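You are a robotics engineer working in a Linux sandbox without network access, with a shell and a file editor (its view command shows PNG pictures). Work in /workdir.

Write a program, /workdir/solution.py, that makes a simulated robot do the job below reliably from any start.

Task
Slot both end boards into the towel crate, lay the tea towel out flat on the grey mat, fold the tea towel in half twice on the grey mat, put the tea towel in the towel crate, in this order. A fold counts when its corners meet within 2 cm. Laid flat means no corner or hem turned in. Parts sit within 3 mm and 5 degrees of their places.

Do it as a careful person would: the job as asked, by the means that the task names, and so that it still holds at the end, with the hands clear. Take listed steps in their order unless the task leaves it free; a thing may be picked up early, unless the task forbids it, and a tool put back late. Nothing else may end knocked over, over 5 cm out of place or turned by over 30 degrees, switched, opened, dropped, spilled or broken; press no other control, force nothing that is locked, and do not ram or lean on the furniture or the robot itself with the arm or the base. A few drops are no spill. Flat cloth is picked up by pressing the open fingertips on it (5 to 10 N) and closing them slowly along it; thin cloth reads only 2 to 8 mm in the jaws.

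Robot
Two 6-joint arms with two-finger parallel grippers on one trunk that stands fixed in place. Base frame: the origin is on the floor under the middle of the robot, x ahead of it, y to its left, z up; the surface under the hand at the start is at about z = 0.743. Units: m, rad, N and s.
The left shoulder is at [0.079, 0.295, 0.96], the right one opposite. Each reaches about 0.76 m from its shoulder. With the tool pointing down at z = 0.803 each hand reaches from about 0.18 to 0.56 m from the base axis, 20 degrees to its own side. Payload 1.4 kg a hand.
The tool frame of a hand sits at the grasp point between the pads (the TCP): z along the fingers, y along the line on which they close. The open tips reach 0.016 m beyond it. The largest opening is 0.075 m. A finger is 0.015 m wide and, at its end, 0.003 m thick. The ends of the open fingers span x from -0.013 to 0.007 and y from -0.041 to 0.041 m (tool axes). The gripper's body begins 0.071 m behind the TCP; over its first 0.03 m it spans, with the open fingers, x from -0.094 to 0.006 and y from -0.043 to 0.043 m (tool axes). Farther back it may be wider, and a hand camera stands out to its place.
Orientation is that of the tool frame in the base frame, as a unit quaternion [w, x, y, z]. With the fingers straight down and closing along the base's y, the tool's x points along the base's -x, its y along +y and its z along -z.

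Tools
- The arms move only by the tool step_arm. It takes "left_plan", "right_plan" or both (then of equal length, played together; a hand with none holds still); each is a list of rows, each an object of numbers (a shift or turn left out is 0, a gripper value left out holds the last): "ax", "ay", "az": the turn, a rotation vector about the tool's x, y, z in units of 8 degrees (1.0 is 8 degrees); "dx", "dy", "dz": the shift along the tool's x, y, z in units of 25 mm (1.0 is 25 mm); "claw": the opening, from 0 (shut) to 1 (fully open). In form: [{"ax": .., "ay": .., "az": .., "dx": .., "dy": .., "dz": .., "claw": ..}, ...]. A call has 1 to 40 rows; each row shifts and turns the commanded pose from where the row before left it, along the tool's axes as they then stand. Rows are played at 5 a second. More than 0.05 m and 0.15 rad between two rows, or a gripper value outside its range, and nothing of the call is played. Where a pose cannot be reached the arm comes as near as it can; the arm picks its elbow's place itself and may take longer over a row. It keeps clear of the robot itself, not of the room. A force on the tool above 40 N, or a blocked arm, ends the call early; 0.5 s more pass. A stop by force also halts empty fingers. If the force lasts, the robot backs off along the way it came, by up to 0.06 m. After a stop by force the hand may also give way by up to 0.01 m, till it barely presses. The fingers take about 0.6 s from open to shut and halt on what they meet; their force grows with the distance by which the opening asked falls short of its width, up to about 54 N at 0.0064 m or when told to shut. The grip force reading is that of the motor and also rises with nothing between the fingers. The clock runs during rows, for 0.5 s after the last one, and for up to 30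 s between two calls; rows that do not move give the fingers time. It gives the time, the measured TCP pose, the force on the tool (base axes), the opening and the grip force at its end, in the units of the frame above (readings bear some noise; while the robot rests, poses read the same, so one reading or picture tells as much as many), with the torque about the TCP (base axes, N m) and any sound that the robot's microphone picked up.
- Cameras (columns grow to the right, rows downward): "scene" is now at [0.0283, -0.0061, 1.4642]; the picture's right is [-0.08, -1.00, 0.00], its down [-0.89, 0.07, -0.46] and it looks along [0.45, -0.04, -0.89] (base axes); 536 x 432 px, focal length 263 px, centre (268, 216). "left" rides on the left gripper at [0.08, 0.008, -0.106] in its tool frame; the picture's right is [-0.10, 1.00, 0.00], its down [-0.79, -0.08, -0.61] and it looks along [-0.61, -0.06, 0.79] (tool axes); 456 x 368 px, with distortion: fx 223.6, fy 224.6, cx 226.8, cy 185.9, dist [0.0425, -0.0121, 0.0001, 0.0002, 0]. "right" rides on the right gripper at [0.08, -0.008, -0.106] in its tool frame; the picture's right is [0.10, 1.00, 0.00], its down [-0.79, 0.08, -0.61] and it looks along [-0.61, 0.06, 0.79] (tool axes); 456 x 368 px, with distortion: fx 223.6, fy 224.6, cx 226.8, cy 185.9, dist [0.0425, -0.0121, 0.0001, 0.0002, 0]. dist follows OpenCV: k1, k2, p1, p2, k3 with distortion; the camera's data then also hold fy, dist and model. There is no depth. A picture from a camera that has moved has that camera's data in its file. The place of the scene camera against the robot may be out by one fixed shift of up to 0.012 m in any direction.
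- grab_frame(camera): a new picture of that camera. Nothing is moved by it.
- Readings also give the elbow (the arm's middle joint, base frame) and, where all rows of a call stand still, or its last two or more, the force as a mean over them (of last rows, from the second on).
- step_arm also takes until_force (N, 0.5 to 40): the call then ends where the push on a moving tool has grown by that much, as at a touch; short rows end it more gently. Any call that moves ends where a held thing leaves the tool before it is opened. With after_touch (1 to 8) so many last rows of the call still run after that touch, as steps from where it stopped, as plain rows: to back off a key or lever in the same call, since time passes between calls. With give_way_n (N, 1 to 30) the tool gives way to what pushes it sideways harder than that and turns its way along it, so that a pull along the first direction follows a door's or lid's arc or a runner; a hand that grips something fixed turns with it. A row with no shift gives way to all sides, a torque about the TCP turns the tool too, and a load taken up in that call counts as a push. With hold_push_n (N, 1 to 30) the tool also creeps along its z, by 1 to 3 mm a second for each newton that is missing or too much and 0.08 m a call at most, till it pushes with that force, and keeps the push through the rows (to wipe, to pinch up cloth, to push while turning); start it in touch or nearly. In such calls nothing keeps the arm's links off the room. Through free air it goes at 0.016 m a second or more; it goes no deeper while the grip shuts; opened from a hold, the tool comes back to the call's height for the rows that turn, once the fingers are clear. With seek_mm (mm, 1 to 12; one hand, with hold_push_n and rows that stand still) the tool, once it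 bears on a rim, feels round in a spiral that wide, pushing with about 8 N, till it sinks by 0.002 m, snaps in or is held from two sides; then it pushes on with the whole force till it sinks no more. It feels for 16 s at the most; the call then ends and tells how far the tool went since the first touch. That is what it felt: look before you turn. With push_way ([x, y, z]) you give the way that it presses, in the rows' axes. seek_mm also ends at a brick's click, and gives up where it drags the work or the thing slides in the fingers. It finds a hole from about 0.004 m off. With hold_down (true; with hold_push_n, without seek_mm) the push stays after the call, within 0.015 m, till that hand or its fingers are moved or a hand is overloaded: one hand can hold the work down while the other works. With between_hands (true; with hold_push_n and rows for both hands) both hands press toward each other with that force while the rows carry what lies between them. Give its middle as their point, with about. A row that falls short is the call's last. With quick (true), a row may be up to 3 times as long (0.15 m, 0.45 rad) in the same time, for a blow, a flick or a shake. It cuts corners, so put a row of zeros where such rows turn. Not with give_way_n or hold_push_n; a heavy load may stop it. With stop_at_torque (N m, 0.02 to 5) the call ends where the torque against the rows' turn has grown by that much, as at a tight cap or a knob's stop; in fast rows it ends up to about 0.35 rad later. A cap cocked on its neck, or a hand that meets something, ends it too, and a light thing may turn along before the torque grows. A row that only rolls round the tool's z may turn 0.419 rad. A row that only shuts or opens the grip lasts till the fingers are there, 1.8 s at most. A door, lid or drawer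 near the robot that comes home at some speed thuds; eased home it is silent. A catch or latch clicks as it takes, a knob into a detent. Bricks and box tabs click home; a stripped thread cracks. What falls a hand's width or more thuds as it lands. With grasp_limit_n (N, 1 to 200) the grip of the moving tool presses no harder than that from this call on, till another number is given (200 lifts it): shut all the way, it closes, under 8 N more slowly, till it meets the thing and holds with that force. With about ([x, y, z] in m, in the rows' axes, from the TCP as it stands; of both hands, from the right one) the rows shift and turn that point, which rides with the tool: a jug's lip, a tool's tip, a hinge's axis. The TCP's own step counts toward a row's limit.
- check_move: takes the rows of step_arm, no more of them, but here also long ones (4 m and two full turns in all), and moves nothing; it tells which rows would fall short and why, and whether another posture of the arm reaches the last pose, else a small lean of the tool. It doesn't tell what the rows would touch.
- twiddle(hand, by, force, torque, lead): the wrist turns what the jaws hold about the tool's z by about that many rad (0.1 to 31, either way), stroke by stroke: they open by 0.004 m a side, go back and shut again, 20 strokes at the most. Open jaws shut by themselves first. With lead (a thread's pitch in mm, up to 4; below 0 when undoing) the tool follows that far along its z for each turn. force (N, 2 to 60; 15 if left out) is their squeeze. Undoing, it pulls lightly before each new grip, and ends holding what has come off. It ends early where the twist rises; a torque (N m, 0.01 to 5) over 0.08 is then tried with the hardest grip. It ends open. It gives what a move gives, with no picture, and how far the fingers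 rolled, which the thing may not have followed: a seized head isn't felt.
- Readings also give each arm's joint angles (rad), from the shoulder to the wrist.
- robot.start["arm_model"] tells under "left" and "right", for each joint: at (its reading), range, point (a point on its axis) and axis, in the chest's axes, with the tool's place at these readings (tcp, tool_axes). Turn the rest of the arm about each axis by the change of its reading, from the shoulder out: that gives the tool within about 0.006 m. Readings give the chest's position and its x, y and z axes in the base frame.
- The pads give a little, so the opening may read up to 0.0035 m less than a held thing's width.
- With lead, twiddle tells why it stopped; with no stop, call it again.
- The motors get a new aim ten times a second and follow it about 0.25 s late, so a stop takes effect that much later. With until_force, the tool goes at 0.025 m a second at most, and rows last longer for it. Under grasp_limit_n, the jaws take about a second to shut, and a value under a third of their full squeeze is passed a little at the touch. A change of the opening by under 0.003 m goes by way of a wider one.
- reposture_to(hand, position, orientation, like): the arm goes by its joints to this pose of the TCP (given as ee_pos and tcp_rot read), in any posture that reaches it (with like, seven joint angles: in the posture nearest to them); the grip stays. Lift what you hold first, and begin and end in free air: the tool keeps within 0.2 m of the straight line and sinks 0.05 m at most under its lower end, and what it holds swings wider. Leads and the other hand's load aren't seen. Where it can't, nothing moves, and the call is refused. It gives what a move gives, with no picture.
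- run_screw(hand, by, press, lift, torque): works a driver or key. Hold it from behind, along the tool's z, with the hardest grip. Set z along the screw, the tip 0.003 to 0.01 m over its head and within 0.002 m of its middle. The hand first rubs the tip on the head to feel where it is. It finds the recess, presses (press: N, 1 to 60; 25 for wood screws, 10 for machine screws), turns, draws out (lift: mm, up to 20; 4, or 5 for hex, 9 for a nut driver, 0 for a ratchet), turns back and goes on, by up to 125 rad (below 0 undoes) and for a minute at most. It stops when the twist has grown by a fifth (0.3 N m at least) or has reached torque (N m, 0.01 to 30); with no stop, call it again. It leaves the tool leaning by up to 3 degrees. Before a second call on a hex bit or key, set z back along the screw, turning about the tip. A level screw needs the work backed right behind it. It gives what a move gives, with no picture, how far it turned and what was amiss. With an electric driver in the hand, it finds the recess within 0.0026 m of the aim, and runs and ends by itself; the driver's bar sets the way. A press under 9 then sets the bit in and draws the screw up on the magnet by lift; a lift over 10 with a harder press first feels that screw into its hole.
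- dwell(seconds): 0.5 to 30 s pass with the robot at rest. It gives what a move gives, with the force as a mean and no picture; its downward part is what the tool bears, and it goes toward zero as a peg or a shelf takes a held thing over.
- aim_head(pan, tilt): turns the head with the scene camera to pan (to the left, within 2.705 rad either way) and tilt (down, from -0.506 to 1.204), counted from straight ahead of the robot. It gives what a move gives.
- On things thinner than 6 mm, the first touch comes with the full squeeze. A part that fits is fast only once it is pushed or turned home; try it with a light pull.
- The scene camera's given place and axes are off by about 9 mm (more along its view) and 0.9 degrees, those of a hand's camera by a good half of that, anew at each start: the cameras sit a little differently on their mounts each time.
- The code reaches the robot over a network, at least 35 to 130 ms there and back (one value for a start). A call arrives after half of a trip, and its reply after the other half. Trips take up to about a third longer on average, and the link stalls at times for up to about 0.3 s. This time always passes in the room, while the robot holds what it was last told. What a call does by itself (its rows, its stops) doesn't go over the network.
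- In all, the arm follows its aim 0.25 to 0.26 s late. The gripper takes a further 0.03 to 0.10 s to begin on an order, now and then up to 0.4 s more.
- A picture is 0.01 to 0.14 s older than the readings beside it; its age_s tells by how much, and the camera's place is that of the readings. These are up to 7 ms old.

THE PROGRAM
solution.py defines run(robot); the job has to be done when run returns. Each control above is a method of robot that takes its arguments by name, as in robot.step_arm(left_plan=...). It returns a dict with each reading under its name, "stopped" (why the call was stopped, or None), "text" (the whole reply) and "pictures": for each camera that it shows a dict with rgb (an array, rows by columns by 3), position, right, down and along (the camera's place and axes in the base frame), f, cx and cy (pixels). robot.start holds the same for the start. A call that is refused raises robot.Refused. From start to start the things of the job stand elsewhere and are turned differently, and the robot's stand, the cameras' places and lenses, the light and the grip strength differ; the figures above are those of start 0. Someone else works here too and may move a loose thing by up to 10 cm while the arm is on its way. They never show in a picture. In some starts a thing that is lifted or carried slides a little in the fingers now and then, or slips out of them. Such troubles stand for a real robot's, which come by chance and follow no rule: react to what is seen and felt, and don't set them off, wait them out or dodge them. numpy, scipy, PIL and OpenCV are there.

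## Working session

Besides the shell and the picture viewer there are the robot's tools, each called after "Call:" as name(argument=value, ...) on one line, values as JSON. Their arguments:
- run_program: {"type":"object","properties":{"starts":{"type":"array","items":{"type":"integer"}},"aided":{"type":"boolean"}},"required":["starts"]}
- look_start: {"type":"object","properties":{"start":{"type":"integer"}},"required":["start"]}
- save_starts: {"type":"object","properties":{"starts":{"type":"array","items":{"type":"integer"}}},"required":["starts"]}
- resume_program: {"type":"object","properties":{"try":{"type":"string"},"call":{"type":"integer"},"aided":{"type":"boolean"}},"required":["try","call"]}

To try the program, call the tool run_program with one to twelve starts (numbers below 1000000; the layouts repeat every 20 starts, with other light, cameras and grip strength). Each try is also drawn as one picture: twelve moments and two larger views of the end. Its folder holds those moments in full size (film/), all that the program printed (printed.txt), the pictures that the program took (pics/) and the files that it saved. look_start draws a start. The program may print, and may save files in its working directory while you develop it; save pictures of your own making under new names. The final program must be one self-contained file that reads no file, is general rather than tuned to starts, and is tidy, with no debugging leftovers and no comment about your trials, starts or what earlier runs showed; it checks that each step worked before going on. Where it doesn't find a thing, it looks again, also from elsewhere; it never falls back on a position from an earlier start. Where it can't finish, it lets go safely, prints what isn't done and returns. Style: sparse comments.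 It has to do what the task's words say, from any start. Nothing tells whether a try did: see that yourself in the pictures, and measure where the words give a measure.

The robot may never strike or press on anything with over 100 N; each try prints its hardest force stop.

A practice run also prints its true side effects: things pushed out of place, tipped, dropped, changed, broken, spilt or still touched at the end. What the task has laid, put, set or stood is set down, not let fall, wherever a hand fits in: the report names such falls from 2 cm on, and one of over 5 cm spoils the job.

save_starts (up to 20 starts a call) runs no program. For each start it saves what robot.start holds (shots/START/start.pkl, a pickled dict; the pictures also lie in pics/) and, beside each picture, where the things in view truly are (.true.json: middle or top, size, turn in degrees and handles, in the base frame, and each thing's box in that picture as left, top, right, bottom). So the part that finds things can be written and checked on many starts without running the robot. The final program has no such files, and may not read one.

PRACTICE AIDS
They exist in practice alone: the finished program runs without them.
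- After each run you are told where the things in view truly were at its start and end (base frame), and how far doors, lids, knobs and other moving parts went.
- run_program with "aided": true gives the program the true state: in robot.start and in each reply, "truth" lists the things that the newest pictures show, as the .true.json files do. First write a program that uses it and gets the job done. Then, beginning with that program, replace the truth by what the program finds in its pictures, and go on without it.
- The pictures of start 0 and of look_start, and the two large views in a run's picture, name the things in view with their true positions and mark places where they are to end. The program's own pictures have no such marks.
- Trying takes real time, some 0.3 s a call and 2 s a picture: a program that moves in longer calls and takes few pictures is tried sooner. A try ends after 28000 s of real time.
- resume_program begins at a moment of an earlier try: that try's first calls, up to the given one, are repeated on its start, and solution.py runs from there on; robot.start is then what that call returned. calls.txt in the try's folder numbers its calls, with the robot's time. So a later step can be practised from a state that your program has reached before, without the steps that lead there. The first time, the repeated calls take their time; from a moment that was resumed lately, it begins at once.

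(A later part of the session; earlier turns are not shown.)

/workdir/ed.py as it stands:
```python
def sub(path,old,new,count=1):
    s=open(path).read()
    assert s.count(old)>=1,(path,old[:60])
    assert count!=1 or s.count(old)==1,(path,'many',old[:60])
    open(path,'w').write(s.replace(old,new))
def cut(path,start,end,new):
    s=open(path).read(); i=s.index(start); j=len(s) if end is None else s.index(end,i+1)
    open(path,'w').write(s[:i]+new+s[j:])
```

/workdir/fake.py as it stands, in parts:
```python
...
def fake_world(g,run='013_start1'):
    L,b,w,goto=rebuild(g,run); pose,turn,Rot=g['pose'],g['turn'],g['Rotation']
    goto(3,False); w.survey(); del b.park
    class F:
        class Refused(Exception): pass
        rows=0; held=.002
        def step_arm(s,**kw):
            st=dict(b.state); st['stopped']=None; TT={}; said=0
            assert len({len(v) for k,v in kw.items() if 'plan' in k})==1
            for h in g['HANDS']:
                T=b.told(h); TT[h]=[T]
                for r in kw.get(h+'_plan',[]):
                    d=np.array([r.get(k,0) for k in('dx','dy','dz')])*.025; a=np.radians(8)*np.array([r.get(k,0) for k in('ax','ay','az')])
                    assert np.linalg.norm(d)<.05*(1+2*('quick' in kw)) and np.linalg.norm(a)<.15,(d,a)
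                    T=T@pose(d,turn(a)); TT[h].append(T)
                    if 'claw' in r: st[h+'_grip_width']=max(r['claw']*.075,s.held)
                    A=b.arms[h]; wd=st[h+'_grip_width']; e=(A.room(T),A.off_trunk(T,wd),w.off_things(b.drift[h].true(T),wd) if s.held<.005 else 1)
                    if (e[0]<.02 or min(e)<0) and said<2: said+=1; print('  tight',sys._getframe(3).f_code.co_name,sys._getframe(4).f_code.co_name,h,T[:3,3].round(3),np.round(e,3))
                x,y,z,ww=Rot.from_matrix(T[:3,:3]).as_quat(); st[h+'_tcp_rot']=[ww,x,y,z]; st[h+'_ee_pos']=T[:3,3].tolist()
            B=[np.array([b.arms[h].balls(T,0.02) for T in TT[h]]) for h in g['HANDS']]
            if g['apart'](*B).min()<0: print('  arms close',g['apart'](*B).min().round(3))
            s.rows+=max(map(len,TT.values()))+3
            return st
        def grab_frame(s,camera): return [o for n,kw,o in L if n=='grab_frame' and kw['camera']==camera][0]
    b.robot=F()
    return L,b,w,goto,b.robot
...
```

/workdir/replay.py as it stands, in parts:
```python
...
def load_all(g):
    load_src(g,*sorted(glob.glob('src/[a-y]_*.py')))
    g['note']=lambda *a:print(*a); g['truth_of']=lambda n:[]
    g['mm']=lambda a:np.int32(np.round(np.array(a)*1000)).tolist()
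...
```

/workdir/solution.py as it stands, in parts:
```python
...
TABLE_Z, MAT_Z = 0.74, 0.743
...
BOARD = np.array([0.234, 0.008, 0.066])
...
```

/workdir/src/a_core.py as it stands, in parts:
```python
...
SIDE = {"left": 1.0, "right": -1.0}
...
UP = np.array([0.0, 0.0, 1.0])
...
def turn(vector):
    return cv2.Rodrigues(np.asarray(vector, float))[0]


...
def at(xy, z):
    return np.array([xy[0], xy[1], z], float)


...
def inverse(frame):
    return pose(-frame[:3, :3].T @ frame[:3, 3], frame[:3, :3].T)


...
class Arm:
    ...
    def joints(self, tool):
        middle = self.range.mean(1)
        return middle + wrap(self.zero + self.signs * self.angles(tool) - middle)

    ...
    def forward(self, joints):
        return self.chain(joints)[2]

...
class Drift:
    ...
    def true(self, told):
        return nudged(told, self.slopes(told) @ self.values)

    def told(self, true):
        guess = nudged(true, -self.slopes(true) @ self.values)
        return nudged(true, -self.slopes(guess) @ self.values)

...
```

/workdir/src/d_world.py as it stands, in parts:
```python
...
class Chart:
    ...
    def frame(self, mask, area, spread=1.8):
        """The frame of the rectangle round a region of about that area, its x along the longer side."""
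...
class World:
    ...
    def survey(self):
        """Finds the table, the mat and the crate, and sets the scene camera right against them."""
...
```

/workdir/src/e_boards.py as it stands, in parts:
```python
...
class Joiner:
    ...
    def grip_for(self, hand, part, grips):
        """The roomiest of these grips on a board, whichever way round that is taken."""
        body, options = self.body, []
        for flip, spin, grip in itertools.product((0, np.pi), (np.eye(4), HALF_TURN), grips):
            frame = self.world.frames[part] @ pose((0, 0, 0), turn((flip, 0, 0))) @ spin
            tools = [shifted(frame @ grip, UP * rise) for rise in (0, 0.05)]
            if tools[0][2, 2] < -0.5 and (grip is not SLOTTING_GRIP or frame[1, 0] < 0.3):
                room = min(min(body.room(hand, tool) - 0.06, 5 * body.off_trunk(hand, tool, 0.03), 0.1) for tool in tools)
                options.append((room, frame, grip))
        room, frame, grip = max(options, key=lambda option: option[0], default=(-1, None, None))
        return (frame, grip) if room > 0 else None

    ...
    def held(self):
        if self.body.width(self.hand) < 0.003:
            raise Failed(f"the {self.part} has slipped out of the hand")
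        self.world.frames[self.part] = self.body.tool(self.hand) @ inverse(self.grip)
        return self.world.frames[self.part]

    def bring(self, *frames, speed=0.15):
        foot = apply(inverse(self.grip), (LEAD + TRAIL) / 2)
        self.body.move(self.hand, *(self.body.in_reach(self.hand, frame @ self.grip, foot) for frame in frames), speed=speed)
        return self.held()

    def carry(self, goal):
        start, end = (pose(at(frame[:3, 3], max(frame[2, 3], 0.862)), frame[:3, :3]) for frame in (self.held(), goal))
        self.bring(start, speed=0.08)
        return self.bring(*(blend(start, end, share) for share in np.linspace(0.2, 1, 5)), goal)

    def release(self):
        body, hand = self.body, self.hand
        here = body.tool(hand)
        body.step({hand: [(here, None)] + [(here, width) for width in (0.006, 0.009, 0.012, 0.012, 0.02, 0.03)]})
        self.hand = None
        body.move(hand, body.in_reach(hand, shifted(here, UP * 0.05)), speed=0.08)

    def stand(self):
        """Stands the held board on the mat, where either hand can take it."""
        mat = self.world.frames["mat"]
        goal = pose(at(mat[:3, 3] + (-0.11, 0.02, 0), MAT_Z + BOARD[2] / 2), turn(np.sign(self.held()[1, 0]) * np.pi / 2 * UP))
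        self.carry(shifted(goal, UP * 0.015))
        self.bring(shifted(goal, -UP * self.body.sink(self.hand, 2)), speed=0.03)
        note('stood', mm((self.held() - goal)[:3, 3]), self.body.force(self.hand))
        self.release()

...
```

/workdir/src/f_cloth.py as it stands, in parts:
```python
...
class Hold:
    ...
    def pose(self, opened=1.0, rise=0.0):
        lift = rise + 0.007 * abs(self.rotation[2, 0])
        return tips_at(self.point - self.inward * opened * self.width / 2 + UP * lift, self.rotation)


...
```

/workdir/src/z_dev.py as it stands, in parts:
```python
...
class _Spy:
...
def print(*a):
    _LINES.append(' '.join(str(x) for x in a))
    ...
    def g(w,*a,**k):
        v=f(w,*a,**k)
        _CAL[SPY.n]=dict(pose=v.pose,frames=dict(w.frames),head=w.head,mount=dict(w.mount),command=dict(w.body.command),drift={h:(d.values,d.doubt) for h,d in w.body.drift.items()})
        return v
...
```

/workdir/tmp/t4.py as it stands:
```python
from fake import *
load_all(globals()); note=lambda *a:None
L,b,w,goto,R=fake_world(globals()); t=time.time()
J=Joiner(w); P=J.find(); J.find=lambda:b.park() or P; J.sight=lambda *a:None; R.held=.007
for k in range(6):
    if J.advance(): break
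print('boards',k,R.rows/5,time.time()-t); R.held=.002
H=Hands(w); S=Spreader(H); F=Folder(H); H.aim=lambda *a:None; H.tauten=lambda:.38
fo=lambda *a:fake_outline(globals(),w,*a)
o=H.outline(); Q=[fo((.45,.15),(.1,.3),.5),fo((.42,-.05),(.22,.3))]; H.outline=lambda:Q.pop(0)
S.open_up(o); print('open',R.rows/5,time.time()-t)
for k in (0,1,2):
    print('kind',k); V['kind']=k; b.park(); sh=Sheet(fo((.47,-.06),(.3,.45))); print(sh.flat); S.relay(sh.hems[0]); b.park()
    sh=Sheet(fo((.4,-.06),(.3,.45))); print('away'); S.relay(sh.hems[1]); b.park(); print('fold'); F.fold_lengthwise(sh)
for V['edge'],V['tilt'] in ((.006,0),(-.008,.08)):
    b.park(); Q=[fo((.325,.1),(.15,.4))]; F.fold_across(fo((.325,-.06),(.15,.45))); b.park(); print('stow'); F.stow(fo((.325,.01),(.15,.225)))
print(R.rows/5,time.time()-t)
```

```bash
cd /workdir && cat src/f_cloth.py src/g_spread.py src/h_fold.py
```

```text
# ---------------------------------------------------------------- handling cloth

PINCH = np.array([0.0, 0.0, TIP])
V = dict(width=0.045, margin=0.006, inset=0.012, kind=1, push=8.0, skim=0.0, sweep=0.5, edge=0.006, tilt=0.0)


def tips_at(point, rotation):
    return pose(point - rotation @ PINCH, rotation)


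class Hold:
    """A pinch: one finger stays at point while the other comes in to it along inward; mark is the rim point it is aimed by."""

    def __init__(self, point, inward, width, mark=None, cost=0.0, sides=(-1, 1)):
        self.point, self.inward, self.width, self.mark, self.cost = at(point, MAT_Z), inward, width, mark, cost
        self.sides, self.rotation, self.balls = sides, None, None

    def pose(self, opened=1.0, rise=0.0):
        lift = rise + 0.007 * abs(self.rotation[2, 0])
        return tips_at(self.point - self.inward * opened * self.width / 2 + UP * lift, self.rotation)


class Hands:
    """What the two hands can do with cloth."""

    def __init__(self, world):
        self.world, self.body = world, world.body

    def tip(self, hand):
        return apply(self.body.tool(hand), PINCH)

    def holds(self, hand):
        return EMPTY < self.body.width(hand) < 0.025

    def outline(self):
        return Outline(Chart(self.world.overview(), CLOTH_Z, self.world.frames["table"][:3, 3] - (0.04, 0, 0), (0.78, 1.2), 0.002))

    def close_up(self, hand, point):
        return Outline(Chart(self.world.peek(hand), CLOTH_Z, point, 0.22, 0.001))

    def posed(self, hand, holds, tilt=0.0):
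        """The ways in which the hand can take these holds."""
        arm, drift, able = self.body.arms[hand], self.body.drift[hand], []
        for hold, side, lean in itertools.product(holds, (-1, 1), np.radians(range(-20, 41, 5))):
            option = copy.copy(hold)
            option.sides = np.array([side])
            option.rotation = turn(tilt * np.cross(hold.inward, UP)) @ downward(heading(hold.inward) + side * np.pi / 2, lean)
            if side not in hold.sides or arm.room(option.pose()) < 0:
                continue
            told = drift.told(option.pose())
            reach = min(arm.room(shifted(told, by)) for by in (UP * 0.02, UP * 0.02 + hold.inward * hold.width / 2))
            if reach < 0.05:
                continue
            room = min(arm.off_trunk(shifted(told, -UP * 0.015), hold.width), self.world.off_things(option.pose(), hold.width))
            if room > 0.004:
                option.balls = arm.balls(option.pose(0.5), hold.width)
                option.cost += (lean - 0.1) ** 2 + 30 * max(0.02 - room, 0) + 2 * max(0.15 - reach, 0) + 0.03 * arm.joints(told)[5] ** 2
                able.append(option)
        return able

    def choose(self, holds, tilt=0.0):
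        """The cheapest hold for each hand that keeps the arms apart, and the cost; None if there is none."""
        able = {hand: self.posed(hand, options, tilt) for hand, options in holds.items()}
        if not all(able.values()):
            return None, np.inf
        balls = [np.array([hold.balls for hold in able[hand]] if hand in able else
                          [self.body.arms[hand].balls(self.body.tool(hand), self.body.width(hand))]) for hand in HANDS]
        left, right = (np.array([hold.cost for hold in able[hand]] if hand in able else [0.0]) for hand in HANDS)
        room = apart(balls[0][:, None], balls[1][None])
        cost = np.where(room > 0.004, left[:, None] + right[None] + 30 * np.maximum(0.025 - room, 0), np.inf)
        best = dict(zip(HANDS, np.unravel_index(cost.argmin(), cost.shape)))
        return ({hand: able[hand][best[hand]] for hand in able} if np.isfinite(cost.min()) else None), cost.min()

    def chosen(self, holds, tilt=0.0):
        holds, _ = self.choose(holds, tilt)
        if holds is None:
            raise Failed("the towel is out of reach")
        return holds

    def aim(self, hand, hold):
        """Sets a hold right by a look from close by."""
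        outline, mark = self.close_up(hand, hold.point), hold.mark
        corners = [corner for corner in outline.corners if norm(corner.point - mark.point) < 0.025 and corner.inward @ mark.inward > 0.8]
        offsets = outline.points - mark.point
        near = (np.abs(offsets @ np.cross(UP, mark.inward)) < 0.012) & (np.abs(offsets @ mark.inward) < 0.03)
        if mark.quality > 0 and corners:
            shift = corners[0].point - mark.point
        elif near.any():
            shift = mark.inward * max((offsets[near] @ mark.inward).min(), -0.012)
        else:
            raise Failed("the towel is no longer where it was seen")
        hold.point, hold.mark = hold.point + shift, Corner(mark.point + shift, mark.inward, mark.quality)

    def pinch(self, holds, tries=3):
        """Presses the open fingertips on the cloth, shuts them and lifts a little; a hand that gets none tries wider."""
        body, tracks = self.body, {}
        above = {hand: body.in_reach(hand, hold.pose(rise=0.06), PINCH) for hand, hold in holds.items()}
        if all(gap(body.tool(hand), above[hand])[0] < 0.07 and gap(body.tool(hand), above[hand])[1] < 0.4 for hand in holds):
            body.follow({hand: [tool] for hand, tool in above.items()}, width=OPENING)
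        else:
            body.travel(above, width=OPENING)
        for hand, hold in holds.items():
            self.aim(hand, hold)
            sink = body.sink(hand, V['push'])
            tracks[hand] = ([(hold.pose(1, rise), hold.width) for rise in (0.008, 0, -sink / 2, -sink, -sink, -sink)]
                            + [(hold.pose(share, -sink), share * hold.width) for share in (*np.linspace(1, 0, 8)[1:], 0)]
                            + [(hold.pose(0, rise), 0) for rise in (-sink / 2, 0.005, 0.02)])
        body.follow({hand: [hold.pose(rise=0.02)] for hand, hold in holds.items()}, 0.07, width={hand: hold.width for hand, hold in holds.items()})
        body.step(tracks)
        note('pinch', {h: (mm(v.point), round(np.degrees(heading(v.inward))), round(v.width, 3), round(float(v.mark.quality), 2), round(float(v.inward @ v.mark.inward), 1), V['push'], V['margin'], body.width(h)) for h, v in holds.items()})
        missed = {hand: hold for hand, hold in holds.items() if body.width(hand) < 0.0013}
        if missed and tries > 1:
            body.jaws(dict.fromkeys(missed, 0.04))
            for hold in missed.values():
                wider = min(0.012, OPENING - hold.width)
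                hold.point, hold.width = hold.point + hold.inward * wider + hold.mark.inward * 0.003, hold.width + wider
            self.pinch(missed, tries - 1)
        self.check(holds)

    def check(self, hands):
        for hand in hands:
            if not self.holds(hand):
                raise Failed(f"the {hand} hand holds no cloth")

    def carry(self, lines, rotations, speed=0.18):
        """Leads the fingertips through lists of points while the hands turn evenly to their rotations."""
        body, paths = self.body, {}
        for hand, line in lines.items():
            start, end = body.aim(hand), pose(line[-1], rotations[hand])
            paths[hand] = [body.in_reach(hand, tips_at(np.array(point), blend(start, end, count / len(line))[:3, :3]), PINCH)
                           for count, point in enumerate(line, 1)]
        body.follow(paths, speed=speed)
        self.check(paths)

    def span(self):
        return norm(self.tip("left") - self.tip("right"))

    def tauten(self):
        """Draws the hands apart till the cloth between them is taut; returns its span."""
        body, way = self.body, unit(self.tip("left") - self.tip("right"))
        for _ in range(20):
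            body.step({hand: [(shifted(body.aim(hand), SIDE[hand] * 0.012 * way), None)] for hand in HANDS})
            self.check(HANDS)
            lag = (body.astray("right") - body.astray("left")) @ way
            if lag > 0.011 or self.span() > norm(TOWEL):
                break
        body.step({hand: [(shifted(body.aim(hand), -SIDE[hand] * (lag / 2 + 0.004) * way), None)] for hand in HANDS})
        note('taut', lag, self.span())
        return self.span()

    def rise(self, hands, by=0.06):
        body = self.body
        body.follow({hand: [body.in_reach(hand, shifted(body.aim(hand), UP * by), PINCH)] for hand in hands}, speed=0.12)

    def let_go(self, hands):
        self.body.jaws(dict.fromkeys(hands, 0.045))
        self.rise(hands)

    def unpinch(self, holds, sweep=0.0):
        """Sets pinched cloth down and lets its pleat out again; sweep strokes on outward by so many widths."""
        tracks = {}
        for hand, hold in holds.items():
            low = V['skim'] - self.body.sink(hand, 1)
            tracks[hand] = ([(hold.pose(0, rise), None) for rise in (0.004, low, low)]
                            + [(hold.pose(share, low), share * hold.width) for share in np.linspace(0, 1, 6)[1:]]
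                            + [(hold.pose(1 + 2 * sweep * share, 0.008), None) for share in (0.25, 0.5, 0.75, 1, 1)]
                            + [(hold.pose(1 + 2 * sweep, 0.02), None)])
        self.body.step(tracks)
        self.rise(holds, 0.045)


# ---------------------------------------------------------------- laying the towel out

def corner_holds(corner, width, along=None):
    """Holds that pinch a corner along either hem or between them, the cheaper the nearer to a given way."""
    holds = []
    for side in (-1, 0, 1):
        inward = level(heading(corner.inward) + side * np.pi / 4)
        aside = level(heading(corner.inward) - side * np.pi / 4) * (V['inset'] if side else 0.003)
        cost = 0.0 if along is None else 5 * (1 - inward @ along)
        holds.append(Hold(corner.point + inward * (V['margin'] + width) + aside, inward, width, corner, cost))
    return holds


def rough_holds(outline, rim_point):
    """Wide holds just inside a point of the rim, or on a corner there."""
    near = outline.points[np.linalg.norm(outline.points - rim_point, axis=1) < 0.06]
    mark = Corner(rim_point, unit(near.mean(0) - rim_point), 0.0)
    ways = [level(heading(mark.inward) + turned) for turned in np.arange(-2, 2) * np.pi / 4]
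    holds = [Hold(rim_point + (0.024 + 0.01 * way @ mark.inward) * mark.inward + 0.03 * way, way, 0.06, mark, 1.3 - 0.3 * way @ mark.inward)
             for way in ways]
    for corner in outline.corners:
        if corner.quality > 0.4 and norm(corner.point - rim_point) < 0.04:
            holds += corner_holds(corner, V['width'])
    return holds


class Sheet:
    """The corners of a towel that lies open with its long hems across the robot's front."""

    def __init__(self, outline):
        self.centre = outline.points.mean(0)
        self.near, self.far = {}, {}
        for corner in sorted(outline.corners, key=lambda corner: corner.quality):
            if corner.quality > 0.5 and corner.inward @ unit(self.centre - corner.point) > 0.7:
                (self.near if corner.inward[0] > 0 else self.far)["left" if corner.inward[1] < 0 else "right"] = corner
        self.hems = [hem for hem in (self.near, self.far) if self.straight(hem)]
        self.flat = (len(self.hems) == 2 and outline.area > 0.94 * TOWEL.prod()
                     and all(abs(norm(self.far[hand].point - self.near[hand].point) - TOWEL[1]) < 0.015 for hand in HANDS))

    @staticmethod
    def straight(hem):
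        if len(hem) < 2:
            return False
        way = hem["left"].point - hem["right"].point
        return -0.05 < norm(way) - TOWEL[0] < 0.025 and all(abs(SIDE[hand] * hem[hand].inward @ unit(way) + 0.707) < 0.2 for hand in HANDS)


class Spreader:
    """Opens the towel by hanging it from ever better holds and drawing it over the mat."""

    def __init__(self, hands):
        self.hands, self.world, self.body = hands, hands.world, hands.body
        self.middle = self.world.frames["mat"][:3, 3] + (0, 0.01, 0)
        self.chance = np.random.default_rng(0)

    def take_anywhere(self, outline):
        centre = outline.points.mean(0)
        best = None, np.inf
        for angle in np.arange(8) * np.pi / 4:
            point = outline.rim[(outline.rim @ level(angle)).argmax()]
            hand = HANDS[int(point[1] < 0)]
            holds, cost = self.hands.choose({hand: rough_holds(outline, point)})
            cost += 3 * abs(norm((point - self.body.arms[hand].base)[:2]) - 0.4) - 10 * norm(point - centre) + self.chance.random()
            best = min(best, (holds, cost), key=lambda option: option[1])
        if best[0] is None:
            raise Failed("the towel is out of reach")
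        self.hands.pinch(best[0])
        return next(iter(best[0]))

    def trail(self, hand):
        """Hangs the towel from one hand and draws it over the mat; the other hand takes the corner that trails."""
        hands, side, y = self.hands, SIDE[hand], self.middle[1]
        start = hands.tip(hand)
        hands.carry({hand: [at(start, max(start[2], 0.9)), (0.46, start[1], 1.13), (0.5, y + side * 0.1, 1.23), (0.5, y - side * 0.03, 1.2)]},
                    {hand: downward(-side * 0.7)}, 0.22)
        hands.carry({hand: [(0.5, y - side * 0.03, 1.14), (0.46, y + side * 0.12, 1.02), (0.42, y + side * 0.27, 0.92),
                            (0.41, y + side * 0.38, 0.9)]}, {hand: downward()}, 0.15)
        for _ in range(3):
            outline, tip = hands.outline(), hands.tip(hand)
            tail = outline.rim[(outline.rim[:, 1] * side).argmin()]
            short = side * (y - tail[1])
            if short < 0.0 or abs(tip[1]) > 0.5:
                break
            hands.carry({hand: [tip + (0, side * (short + 0.04), 0)]}, {hand: downward()}, 0.12)
        hands.pinch(hands.chosen({OTHER[hand]: rough_holds(outline, tail)}))

    def draw(self, line, span, rotations=dict.fromkeys(HANDS, downward()), speed=0.18):
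        self.hands.carry({hand: np.add(line, (0, SIDE[hand] * span / 2, 0)) for hand in HANDS}, rotations, speed)

    def hang(self, rotations=dict.fromkeys(HANDS, downward())):
        """Lifts the towel between both hands."""
        tips = {hand: self.hands.tip(hand) for hand in HANDS}
        centre, across = sum(tips.values()) / 2, tips["left"] - tips["right"]
        turned, half = wrap(heading(across) - np.pi / 2), norm(across) / 2 - 0.003
        lines = {hand: [at(centre + share ** 1.5 * ((0.46, self.middle[1], 0) - centre), centre[2] + share * (1.1 - centre[2]))
                        + SIDE[hand] * half * level(np.pi / 2 + turned * (1 - share)) for share in np.linspace(0, 1, 7)[1:]]
                 for hand in HANDS}
        self.hands.carry(lines, rotations)

    def lay(self, span, x, y, rotations=dict.fromkeys(HANDS, downward())):
        """Lowers the hanging towel while drawing it over the mat till the hands are at x."""
        line = np.linspace((0.62 if x < self.middle[0] else 0.25, y, MAT_Z + TOWEL[1] + 0.01), (x, y, MAT_Z + 0.02), 9)
        line[:, 2] -= 0.02 * np.sin(np.linspace(0, np.pi, 9))
        self.draw([line[0] + UP * 0.02], span, rotations, 0.12)
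        self.body.look('scene')
        self.draw(line, span, rotations, 0.14)

    def take_neighbour(self, hand):
        """Lets go, and pinches the corner at the end of the long hem that runs from the other hand."""
        hands = self.hands
        released, held = (at(hands.tip(which), CLOTH_Z) for which in (hand, OTHER[hand]))
        hands.let_go([hand])
        self.body.park([hand])
        outline = hands.outline()
        corners = [corner.point for corner in outline.corners
                   if corner.quality > 0.3 and corner.point[0] > released[0] + 0.1 and norm(corner.point - held) > 0.31]
        note('neighbours', [(mm(c.point), round(c.quality, 2), round(norm(c.point - held), 2)) for c in outline.corners])
        points = np.array(corners) if corners else outline.rim
        hands.pinch(hands.chosen({hand: rough_holds(outline, points[(points @ (1, 0.5 * SIDE[hand], 0)).argmax()])}))

    def open_up(self, outline):
        """From any heap to a towel that lies about open."""
        hands, hand = self.hands, self.take_anywhere(outline)
        for _ in range(4):
            self.trail(hand)
            self.hang()
            if hands.tauten() > 0.36:
                self.lay(hands.span(), 0.3, self.middle[1] + 0.03)
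                self.take_neighbour(hand)
                self.hang()
                if 0.3 < hands.tauten() < TOWEL[0]:
                    self.lay(hands.span(), 0.59, self.middle[1])
                    hands.let_go(HANDS)
                    return
                hand = OTHER[hand]
            self.body.jaws({hand: OPENING})
            self.body.park([hand])
            hand = OTHER[hand]
        raise Failed("the towel does not come open")

    def relay(self, hem):
        """Takes a straight hem by its corners and lays the towel down anew, the same face up."""
        hands = self.hands
        inward = unit(sum(corner.inward for corner in hem.values()))
        holds = hands.chosen({hand: corner_holds(hem[hand], V['width'], unit(inward * min(V['kind'], 1) - SIDE[hand] * level(np.pi / 2) * min(2 - V['kind'], 1))) for hand in HANDS})
        hands.pinch(holds)
        ends = {hand: hold.mark.point for hand, hold in holds.items()}
        spin = turn(UP * wrap(np.pi / 2 - heading(ends["left"] - ends["right"])))
        goal = at(self.middle + (-0.195 if inward[0] > 0 else 0.13, 0, 0), CLOTH_Z)
        holds = hands.chosen({hand: [Hold(goal + spin @ (hold.point - sum(ends.values()) / 2), spin @ hold.inward, hold.width, sides=hold.sides)]
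                              for hand, hold in holds.items()})
        rotations = {hand: hold.rotation for hand, hold in holds.items()}
        self.hang(rotations)
        self.lay(norm(holds["left"].point - holds["right"].point), *(holds["left"].point + holds["right"].point)[:2] / 2, rotations)
        hands.unpinch(holds)

    def put_down(self):
        """Lays whatever is held on the mat and lets go."""
        hands = self.hands
        held = [hand for hand in HANDS if hands.holds(hand)]
        if len(held) == 1 and hands.tip(held[0])[2] > 0.8:
            hand = held[0]
            self.body.park([OTHER[hand]])
            line = np.linspace((0.45, self.middle[1] - SIDE[hand] * 0.05, 1.05), (0.36, self.middle[1] + SIDE[hand] * 0.17, 0.77), 4)
            hands.carry({hand: line}, {hand: downward()})
        elif held and hands.tip(held[0])[2] > 0.8:
            self.lay(min(hands.span(), 0.42), 0.32, self.middle[1])
        if held:
            hands.let_go(held)


# ---------------------------------------------------------------- folding and stowing

def arch(start, end, height):
    angles = np.linspace(0, np.pi, 13)[2:-1, None]
    line = start + (end - start) * (1 - np.cos(angles)) / 2 + UP * height * np.sin(angles)
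    return [*line, end + UP * 0.015]


def end_of(outline, way):
    """The middle of that end of a folded towel that lies in a direction."""
    along = outline.points @ way
    band = outline.points[(along > along.max() - 0.05) & (along < along.max() - 0.025)]
    across = np.cross(UP, way)
    middle = ((band @ across).min() + (band @ across).max()) / 2
    line = outline.points[np.abs(outline.points @ across - middle) < 0.01]
    return Corner(at(way * (line @ way).max() + across * middle, CLOTH_Z), -way, 0.0)


class Folder:
    def __init__(self, hands):
        self.hands, self.world, self.body = hands, hands.world, hands.body

    def fold_lengthwise(self, sheet):
        hands = self.hands
        way = unit(sum(sheet.near[hand].point - sheet.far[hand].point for hand in HANDS))
        mirror = np.eye(3) - 2 * np.outer(way, way)
        holds = hands.chosen({hand: corner_holds(sheet.far[hand], V['width'], unit(way * min(V['kind'], 1) - SIDE[hand] * level(np.pi / 2) * min(2 - V['kind'], 1))) for hand in HANDS})
        hands.pinch(holds)
        goals = hands.chosen({hand: [Hold(sheet.near[hand].point + mirror @ (hold.point - hold.mark.point),
                                          turn(UP * turned) @ mirror @ hold.inward, hold.width, cost=2 * abs(turned), sides=hold.sides * (-1 if hold.inward @ way > 0.4 else 1))
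                                     for turned in np.radians(range(-45, 46, 15))] for hand, hold in holds.items()})
        hands.carry({hand: arch(holds[hand].point, goals[hand].point, 0.085) for hand in HANDS}, {hand: goals[hand].rotation for hand in HANDS}, 0.1)
        self.body.look('left'); self.body.look('right')
        hands.unpinch(goals, V['sweep'])

    def take_end(self, hand, end):
        holds = self.hands.chosen({hand: [Hold(end.point + end.inward * (V['edge'] + V['width']), end.inward, V['width'], end)]}, V['tilt'])
        self.hands.pinch(holds)
        self.body.look(hand)
        return holds[hand]

    def fold_across(self, outline):
        hands, way = self.hands, level(np.pi / 2)
        hold = self.take_end("left", end_of(outline, way))
        flap = norm(hold.point - hold.mark.point)
        top = at((hold.point[0], self.world.frames["mat"][1, 3] - 0.03 + TOWEL[0] - flap - 0.04), MAT_Z + 0.1)
        hands.carry({"left": np.linspace(hands.tip("left"), top, 4)}, {"left": hold.rotation}, 0.08)
        end = end_of(hands.outline(), -way)
        goals = hands.chosen({"left": [Hold(end.point + end.inward * flap, end.inward, hold.width, sides=-hold.sides)]})
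        line = np.linspace(top, goals["left"].point + UP * 0.02, 9) + np.outer(np.sin(np.linspace(0, np.pi, 9)), UP * 0.08)
        hands.carry({"left": line}, {"left": goals["left"].rotation}, 0.1)
        self.body.look('left'); self.body.look('scene')
        hands.unpinch(goals, V['sweep'])

    def stow(self, outline):
        hands = self.hands
        hold = self.take_end("right", end_of(outline, level(-np.pi / 2)))
        crate = self.world.frames["crate"][:3, 3]
        goal = Hold(crate + (-0.07, 0, 0), level(0), hold.width)
        goal.point[2] = TABLE_Z + PLANK + 0.004
        goal.rotation = downward(-np.pi / 2)
        hands.carry({"right": [hold.point + (0, 0.05, 0.12), hold.point + (0, 0.07, 0.22), hold.point + (0.05, 0, 0.3)]}, {"right": downward()}, 0.1)
        self.body.look('scene')
        hands.carry({"right": np.linspace(hands.tip("right"), goal.point + (0.17, 0, 0.3), 5)}, {"right": goal.rotation}, 0.12)
        hands.carry({"right": np.linspace(goal.point + (0.18, 0, 0.2), goal.point + UP * 0.02, 6)}, {"right": goal.rotation}, 0.1)
        hands.unpinch({"right": goal})
```

```bash
cd /workdir && cat src/z_dev.py lib.py replay.py viz.py ed.py build.py tmp/t7.py sh.py cr.py
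```

```text
import pickle as _pickle, time as _time, traceback as _tb
class _Spy:
    def __init__(s, robot):
        s.r=robot; s.start=robot.start; s.Refused=robot.Refused; s.log=[('start',{},robot.start)]; s.n=0; s.time=0; s.truth=robot.start.get('truth')
        if 'arm_model' not in s.start: s.start['arm_model']=_ARM_MODEL
    def __getattr__(s, name):
        def call(**kw):
            out=getattr(s.r,name)(**kw); s.n+=1
            s.log.append((name,kw,{k:v for k,v in out.items() if k!='text' or out['stopped'] or 'sound' in out['text'] or len(kw)>2}))
            s.time=out.get('time',s.time)
            if 'truth' in out: s.truth=out['truth']
            return out
        return call
_run=run
import builtins as _bi
_LINES=[]
def print(*a):
    _LINES.append(' '.join(str(x) for x in a))
def note(*a):
    print(f'[{SPY.n} {SPY.time:.0f}s]',*[np.round(np.asarray(x,float),4).tolist() if isinstance(x,(np.ndarray,float,np.floating)) else x for x in a])
def run(robot):
    global SPY
    SPY=_Spy(robot); t=_time.time(); c=_time.process_time()
    try: _run(SPY)
    except Exception: print('CRASH',_tb.format_exc()[-600:])
    _pickle.dump(SPY.log,open('log.pkl','wb'))
    _pickle.dump(_CAL,open('cals.pkl','wb'))
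    open('out.txt','w').write('\n'.join(_LINES)+'\n')
    for l in _LINES:
        if l.startswith(('CRASH','Not done','Done','!')): _bi.print(l)
    _bi.print('wall',round(_time.time()-t),'cpu',round(_time.process_time()-c))
def mm(a): return np.int32(np.round(np.array(a)*1000)).tolist()
def true_frame(w):
    m=w.frames['mat']; h=heading(m[:3,0]); return m@pose([0,0,0],turn(UP*(wrap(h,np.pi/2)-h)))@pose([-.445,.07,-.74])
def towel_truth(w):
    for n,kw,o in SPY.log[::-1]:
        for t in o.get('truth',[]):
            if t['name']=='tea towel': return apply(true_frame(w),t['own_corners']),t['lies_open']
    return np.zeros((4,3)),0
def seed(): return int(abs(SPY.start['pictures']['scene']['rgb'].astype(int).sum()))
_CAL={}
def _keep(name):
    f=getattr(World,name)
    def g(w,*a,**k):
        v=f(w,*a,**k)
        _CAL[SPY.n]=dict(pose=v.pose,frames=dict(w.frames),head=w.head,mount=dict(w.mount),command=dict(w.body.command),drift={h:(d.values,d.doubt) for h,d in w.body.drift.items()})
        return v
    setattr(World,name,g)
_keep('overview'); _keep('peek')
def restore(w,c):
    A=np.array
    w.frames={k:A(v) for k,v in c['frames'].items()}; w.head=A(c['head']); w.mount={k:A(v) for k,v in c['mount'].items()}
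    for h,(v,d) in c['drift'].items(): D=w.body.drift[h]; D.values=A(v); D.doubt=A(d); D.settled=True; w.body.command[h]=A(c['command'][h])
def truth_of(name):
    return [(mm(t.get('centre',t.get('top'))),t.get('yaw'),t.get('tilt')) for t in SPY.truth or [] if t['name']==name]
import pickle,glob,sys,time,json,cv2
import numpy as np
np.set_printoptions(precision=4,suppress=True,linewidth=170)
from tools import mont
def load_src(g,*names):
    for n in names: exec(compile(open(n).read(),n,'exec'),g)
def getlog(run): return pickle.load(open(f'/workdir/runs/{run}/log.pkl','rb'))
def pics(L):
    out=[];st=L[0][2]
    for i,(n,kw,o) in enumerate(L):
        if 'left_ee_pos' in o: st=o
        for c,p in (o.get('pictures') or {}).items(): out.append((i,c,p,st))
    return out
# goto(i) restores the state at picture i of a run and gives its localised view
from lib import *
SRC=['src/a_core.py','src/b_motion.py','src/c_edges.py','src/d_world.py']
def load_all(g):
    load_src(g,*sorted(glob.glob('src/[a-y]_*.py')))
    g['note']=lambda *a:print(*a); g['truth_of']=lambda n:[]
    g['mm']=lambda a:np.int32(np.round(np.array(a)*1000)).tolist()
class Replay:
    class Refused(Exception): pass
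    def __init__(s,L): s.L=L; s.n=0; s.start=L[0][2]
    def grab_frame(s,camera): return s.L[s.n][2]
    def aim_head(s,**k): return s.state
def rebuild(g,run):
    L=getlog(run); R=Replay(L)
    if 'arm_model' not in R.start: R.start['arm_model']=pickle.load(open('shots/0/start.pkl','rb'))['arm_model']
    b=g['Body'](R); w=g['World'](b); b.park=lambda *a:None
    try: C=pickle.load(open(f'runs/{run}/cals.pkl','rb'))
    except FileNotFoundError: C={}
    def goto(i,look=True):
        j=i
        while 'left_ee_pos' not in L[j][2]: j-=1
        R.state=b.state=L[j][2]; R.n=i
        if C:
            c=C[max([k for k in C if k<=i] or [min(C)])]
            w.frames=dict(c['frames']); w.head=c['head']; w.mount=c['mount']
            for h,(v,d) in c['drift'].items(): D=b.drift[h]; D.values=v; D.doubt=d; D.settled=True; b.command[h]=c['command'][h]
        if L[i][0]!='grab_frame' or not look: return
        cam=L[i][1]['camera']
        return w.overview() if cam=='scene' else w.peek(cam)
    return L,b,w,goto
from replay import *
def draw_outline(o,sc=1,truth=None):
    im=cv2.resize(o.chart.rgb.clip(0,255).astype(np.uint8),None,fx=sc,fy=sc,interpolation=cv2.INTER_CUBIC); c=lambda p:tuple(np.int32((o.chart.cell(p)[::-1]+.5)*sc))
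    im[cv2.resize((~o.chart.seen).astype(np.uint8),im.shape[1::-1],interpolation=cv2.INTER_NEAREST)>0]//=2
    for p in o.rim: cv2.circle(im,c(p),0,(0,255,0))
    for k in o.corners: cv2.line(im,c(k.point),c(k.point+.025*k.inward),(0,0,255),2); cv2.putText(im,'%.1f'%k.quality,c(k.point),0,.4,(255,255,0))
    if truth is not None:
        for p in truth: cv2.circle(im,c(p),4,(255,0,255),1)
    return im[::-1,::-1].copy() if 0 else im
def truth_at(L,i,w,g):
    while 'truth' not in L[i][2] or not [t for t in L[i][2]['truth'] if t['name']=='tea towel']: i-=1
    t=[t for t in L[i][2]['truth'] if t['name']=='tea towel'][0]; m=w.frames['mat']; h=g['heading'](m[:3,0])
    W=m@g['pose']([0,0,0],g['turn'](g['UP']*(g['wrap'](h,np.pi/2)-h)))@g['pose']([-.445,.07,-.74])
    return g['apply'](W,t['own_corners']),t['lies_open']
def sub(path,old,new,count=1):
    s=open(path).read()
    assert s.count(old)>=1,(path,old[:60])
    assert count!=1 or s.count(old)==1,(path,'many',old[:60])
    open(path,'w').write(s.replace(old,new))
def cut(path,start,end,new):
    s=open(path).read(); i=s.index(start); j=len(s) if end is None else s.index(end,i+1)
    open(path,'w').write(s[:i]+new+s[j:])
import sys,pickle
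parts=sys.argv[1:]
s=''.join(open(p).read() for p in parts)
if any('z_dev' in p for p in parts):
    s+='\n_ARM_MODEL='+repr(pickle.load(open('shots/0/start.pkl','rb'))['arm_model'])+'\n'
open('solution.py','w').write(s)
compile(s,'solution.py','exec')
from lib import *
# scene pictures of runs in rows
ims=[];lab=[]
for run in sys.argv[4:]:
    P=[p for p in pics(getlog(run)) if p[1]=='scene'][int(sys.argv[1]):int(sys.argv[2])]
    for p in P: ims.append(p[2]['rgb'][70:370,70:470]); lab.append(run.split('start')[1]+':'+str(p[0]))
mont(ims,'tmp/v.png',int(sys.argv[3]),1600/400/int(sys.argv[3]),lab)
# usage: sh.py run cols scale idx...   (log indices; no idx lists them)
from lib import *
L=getlog(sys.argv[1]); P=pics(L)
if len(sys.argv)<5: print([(p[0],p[1][0]) for p in P]); sys.exit()
D={p[0]:p for p in P}; I=[int(a) for a in sys.argv[4:]]
mont([D[i][2]['rgb'] for i in I],'tmp/v.png',int(sys.argv[2]),float(sys.argv[3]),[f'{i}{D[i][1][0]}' for i in I])
# usage: cr.py cols scale run:i,j,k ...  (cropped montage)
from lib import *
ims=[];lab=[]
for a in sys.argv[3:]:
    run,I=a.split(':'); D={p[0]:p for p in pics(getlog(run))}
    for i in map(int,I.split(',')):
        im=D[i][2]['rgb']; ims.append(im[30:280,60:400] if D[i][1]!='scene' else im[90:340,100:440]); lab.append(run.split('start')[1]+':'+str(i))
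mont(ims,'tmp/v.png',int(sys.argv[1]),float(sys.argv[2]),lab)
```

```bash
cd /workdir && python3 - <<'E'
from ed import *
sub('fake.py',"goto(3,False); w.survey(); del b.park","goto(3,False); b.command={h:b.told(h) for h in g['HANDS']}; w.survey(); del b.park")
E
./py tmp/t4.py
```

```text
Traceback (most recent call last):
  File "/workdir/tmp/t4.py", line 6, in <module>
    if J.advance(): break
       ~~~~~~~~~^^
  File "src/e_boards.py", line 253, in advance
    self.stand()
    ~~~~~~~~~~^^
  File "src/e_boards.py", line 179, in stand
    self.carry(shifted(goal, UP * 0.015))
    ~~~~~~~~~~^^^^^^^^^^^^^^^^^^^^^^^^^^^
  File "src/e_boards.py", line 166, in carry
    return self.bring(*(blend(start, end, share) for share in np.linspace(0.2, 1, 5)), goal)
           ~~~~~~~~~~^^^^^^^^^^^^^^^^^^^^^^^^^^^^^^^^^^^^^^^^^^^^^^^^^^^^^^^^^^^^^^^^^^^^^^^
  File "src/e_boards.py", line 160, in bring
    self.body.move(self.hand, *(self.body.in_reach(self.hand, frame @ self.grip, foot) for frame in frames), speed=speed)
    ~~~~~~~~~~~~~~^^^^^^^^^^^^^^^^^^^^^^^^^^^^^^^^^^^^^^^^^^^^^^^^^^^^^^^^^^^^^^^^^^^^^^^^^^^^^^^^^^^^^^^^^^^^^^^^^^^^^^^
  File "src/e_boards.py", line 160, in <genexpr>
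    self.body.move(self.hand, *(self.body.in_reach(self.hand, frame @ self.grip, foot) for frame in frames), speed=speed)
                                ~~~~~~~~~~~~~~~~~~^^^^^^^^^^^^^^^^^^^^^^^^^^^^^^^^^^^^
  File "src/b_motion.py", line 132, in in_reach
    raise Failed(f"the {hand} hand cannot reach {point.round(2)}")
Failed: the left hand cannot reach [0.31 0.11 0.83]
```

```bash
cd /workdir && cat > tmp/t14.py <<'E'
from fake import *
load_all(globals()); note=lambda *a:None
for s in range(20):
    T=json.load(open(glob.glob(f'shots/{s}/pics/*scene*.true.json')[0]))
    T=T if isinstance(T,list) else T.get('things',T)
    print(s,[(t['name'][:7],t.get('centre',t.get('top')),t.get('yaw')) for t in T if 'board' in t['name']])
E
./py tmp/t14.py
```

```text
0 [('end boa', [0.254, 0.306, 0.778], -67.0), ('end boa', [0.3, 0.326, 0.778], -67.0), ('board r', [0.277, 0.316, 0.75], -67.0)]
1 [('end boa', [0.223, 0.329, 0.778], -82.0), ('end boa', [0.273, 0.336, 0.778], -82.0), ('board r', [0.248, 0.332, 0.75], -82.0)]
2 [('end boa', [0.265, 0.355, 0.778], -102.0), ('end boa', [0.314, 0.344, 0.778], -102.0), ('board r', [0.29, 0.35, 0.75], -102.0)]
3 [('end boa', [0.29, 0.353, 0.778], -81.0), ('end boa', [0.339, 0.36, 0.778], -81.0), ('board r', [0.315, 0.357, 0.75], -81.0)]
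4 [('end boa', [0.297, 0.355, 0.778], -92.0), ('end boa', [0.347, 0.353, 0.778], -92.0), ('board r', [0.322, 0.354, 0.75], -92.0)]
5 [('end boa', [0.237, 0.328, 0.778], -96.0), ('end boa', [0.287, 0.323, 0.778], -96.0), ('board r', [0.262, 0.326, 0.75], -96.0)]
6 [('end boa', [0.275, 0.32, 0.778], -83.0), ('end boa', [0.324, 0.327, 0.778], -83.0), ('board r', [0.3, 0.324, 0.75], -83.0)]
7 [('end boa', [0.298, 0.356, 0.778], -84.0), ('end boa', [0.348, 0.361, 0.778], -84.0), ('board r', [0.323, 0.358, 0.75], -84.0)]
8 [('end boa', [0.242, 0.327, 0.778], -81.0), ('end boa', [0.292, 0.335, 0.778], -81.0), ('board r', [0.267, 0.331, 0.75], -81.0)]
9 [('end boa', [0.255, 0.318, 0.778], -82.0), ('end boa', [0.305, 0.325, 0.778], -82.0), ('board r', [0.28, 0.322, 0.75], -82.0)]
10 [('end boa', [0.281, 0.323, 0.778], -82.0), ('end boa', [0.33, 0.33, 0.778], -82.0), ('board r', [0.305, 0.326, 0.75], -82.0)]
11 [('end boa', [0.248, 0.348, 0.778], -80.0), ('end boa', [0.298, 0.357, 0.778], -80.0), ('board r', [0.273, 0.352, 0.75], -80.0)]
12 [('end boa', [0.289, 0.331, 0.778], -100.0), ('end boa', [0.338, 0.322, 0.778], -100.0), ('board r', [0.314, 0.326, 0.75], -100.0)]
13 [('end boa', [0.277, 0.35, 0.778], -110.0), ('end boa', [0.324, 0.333, 0.778], -110.0), ('board r', [0.301, 0.342, 0.75], -110.0)]
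14 [('end boa', [0.302, 0.314, 0.778], -90.0), ('end boa', [0.352, 0.315, 0.778], -90.0), ('board r', [0.327, 0.315, 0.75], -90.0)]
15 [('end boa', [0.276, 0.369, 0.778], -85.0), ('end boa', [0.326, 0.374, 0.778], -85.0), ('board r', [0.301, 0.372, 0.75], -85.0)]
16 [('end boa', [0.285, 0.325, 0.778], -110.0), ('end boa', [0.332, 0.309, 0.778], -110.0), ('board r', [0.309, 0.317, 0.75], -110.0)]
17 [('end boa', [0.269, 0.319, 0.778], -80.0), ('end boa', [0.318, 0.328, 0.778], -80.0), ('board r', [0.294, 0.323, 0.75], -80.0)]
18 [('end boa', [0.217, 0.347, 0.778], -95.0), ('end boa', [0.267, 0.343, 0.778], -95.0), ('board r', [0.242, 0.345, 0.75], -95.0)]
19 [('end boa', [0.251, 0.337, 0.778], -95.0), ('end boa', [0.301, 0.332, 0.778], -95.0), ('board r', [0.276, 0.335, 0.75], -95.0)]
```

```bash
cd /workdir && python3 - <<'E'
from ed import *
p='src/e_boards.py'
sub(p,"options.append((room, frame, grip))","options.append((room * (2 + SIDE[hand] * frame[1, 0]), frame, grip))")
cut(p,"    def carry(self, goal):","    def release(self):",'''    def carry(self, goal):
        arm = self.body.arms[self.hand]
        start, end = (pose(at(frame[:3, 3], max(frame[2, 3], 0.862)), frame[:3, :3]) for frame in (self.held(), goal))
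        self.bring(start, speed=0.08)
        between = [arm.forward(joints) @ inverse(self.grip) for joints in np.linspace(arm.joints(start @ self.grip), arm.joints(end @ self.grip), 7)]
        return self.bring(*(pose(at(frame[:3, 3], end[2, 3]), frame[:3, :3]) for frame in between[1:-1]), end, goal)

''')
sub(p,'''        goal = pose(at(mat[:3, 3] + (-0.11, 0.02, 0), MAT_Z + BOARD[2] / 2), turn(np.sign(self.held()[1, 0]) * np.pi / 2 * UP))
''','''        goal = pose(at(mat[:3, 3] + (-0.11, 0.02, 0), MAT_Z + BOARD[2] / 2), turn(SIDE[self.hand] * np.pi / 2 * UP))
''')
E
./py tmp/t4.py
```

```text
boards 4 122.2 4.62774133682251
open 188.2 7.940337419509888
kind 0
True
away
fold
kind 1
True
away
fold
  tight unpinch fold_lengthwise right [ 0.254 -0.276  0.767] [ 0.176 -0.001  0.027]
  tight unpinch fold_lengthwise right [ 0.254 -0.276  0.767] [ 0.176 -0.001  0.027]
kind 2
True
away
fold
stow
stow
545.0 25.71805191040039
```

```bash
cd /workdir && cat > mkall <<'E'
#!/bin/bash
cd /workdir; ./mk $(ls src/[e-w]_*.py) "$@"
E
chmod +x mkall && ./mkall tmp/x5.py && wc solution.py
```

```text
 1749 10149 90134 solution.py
```

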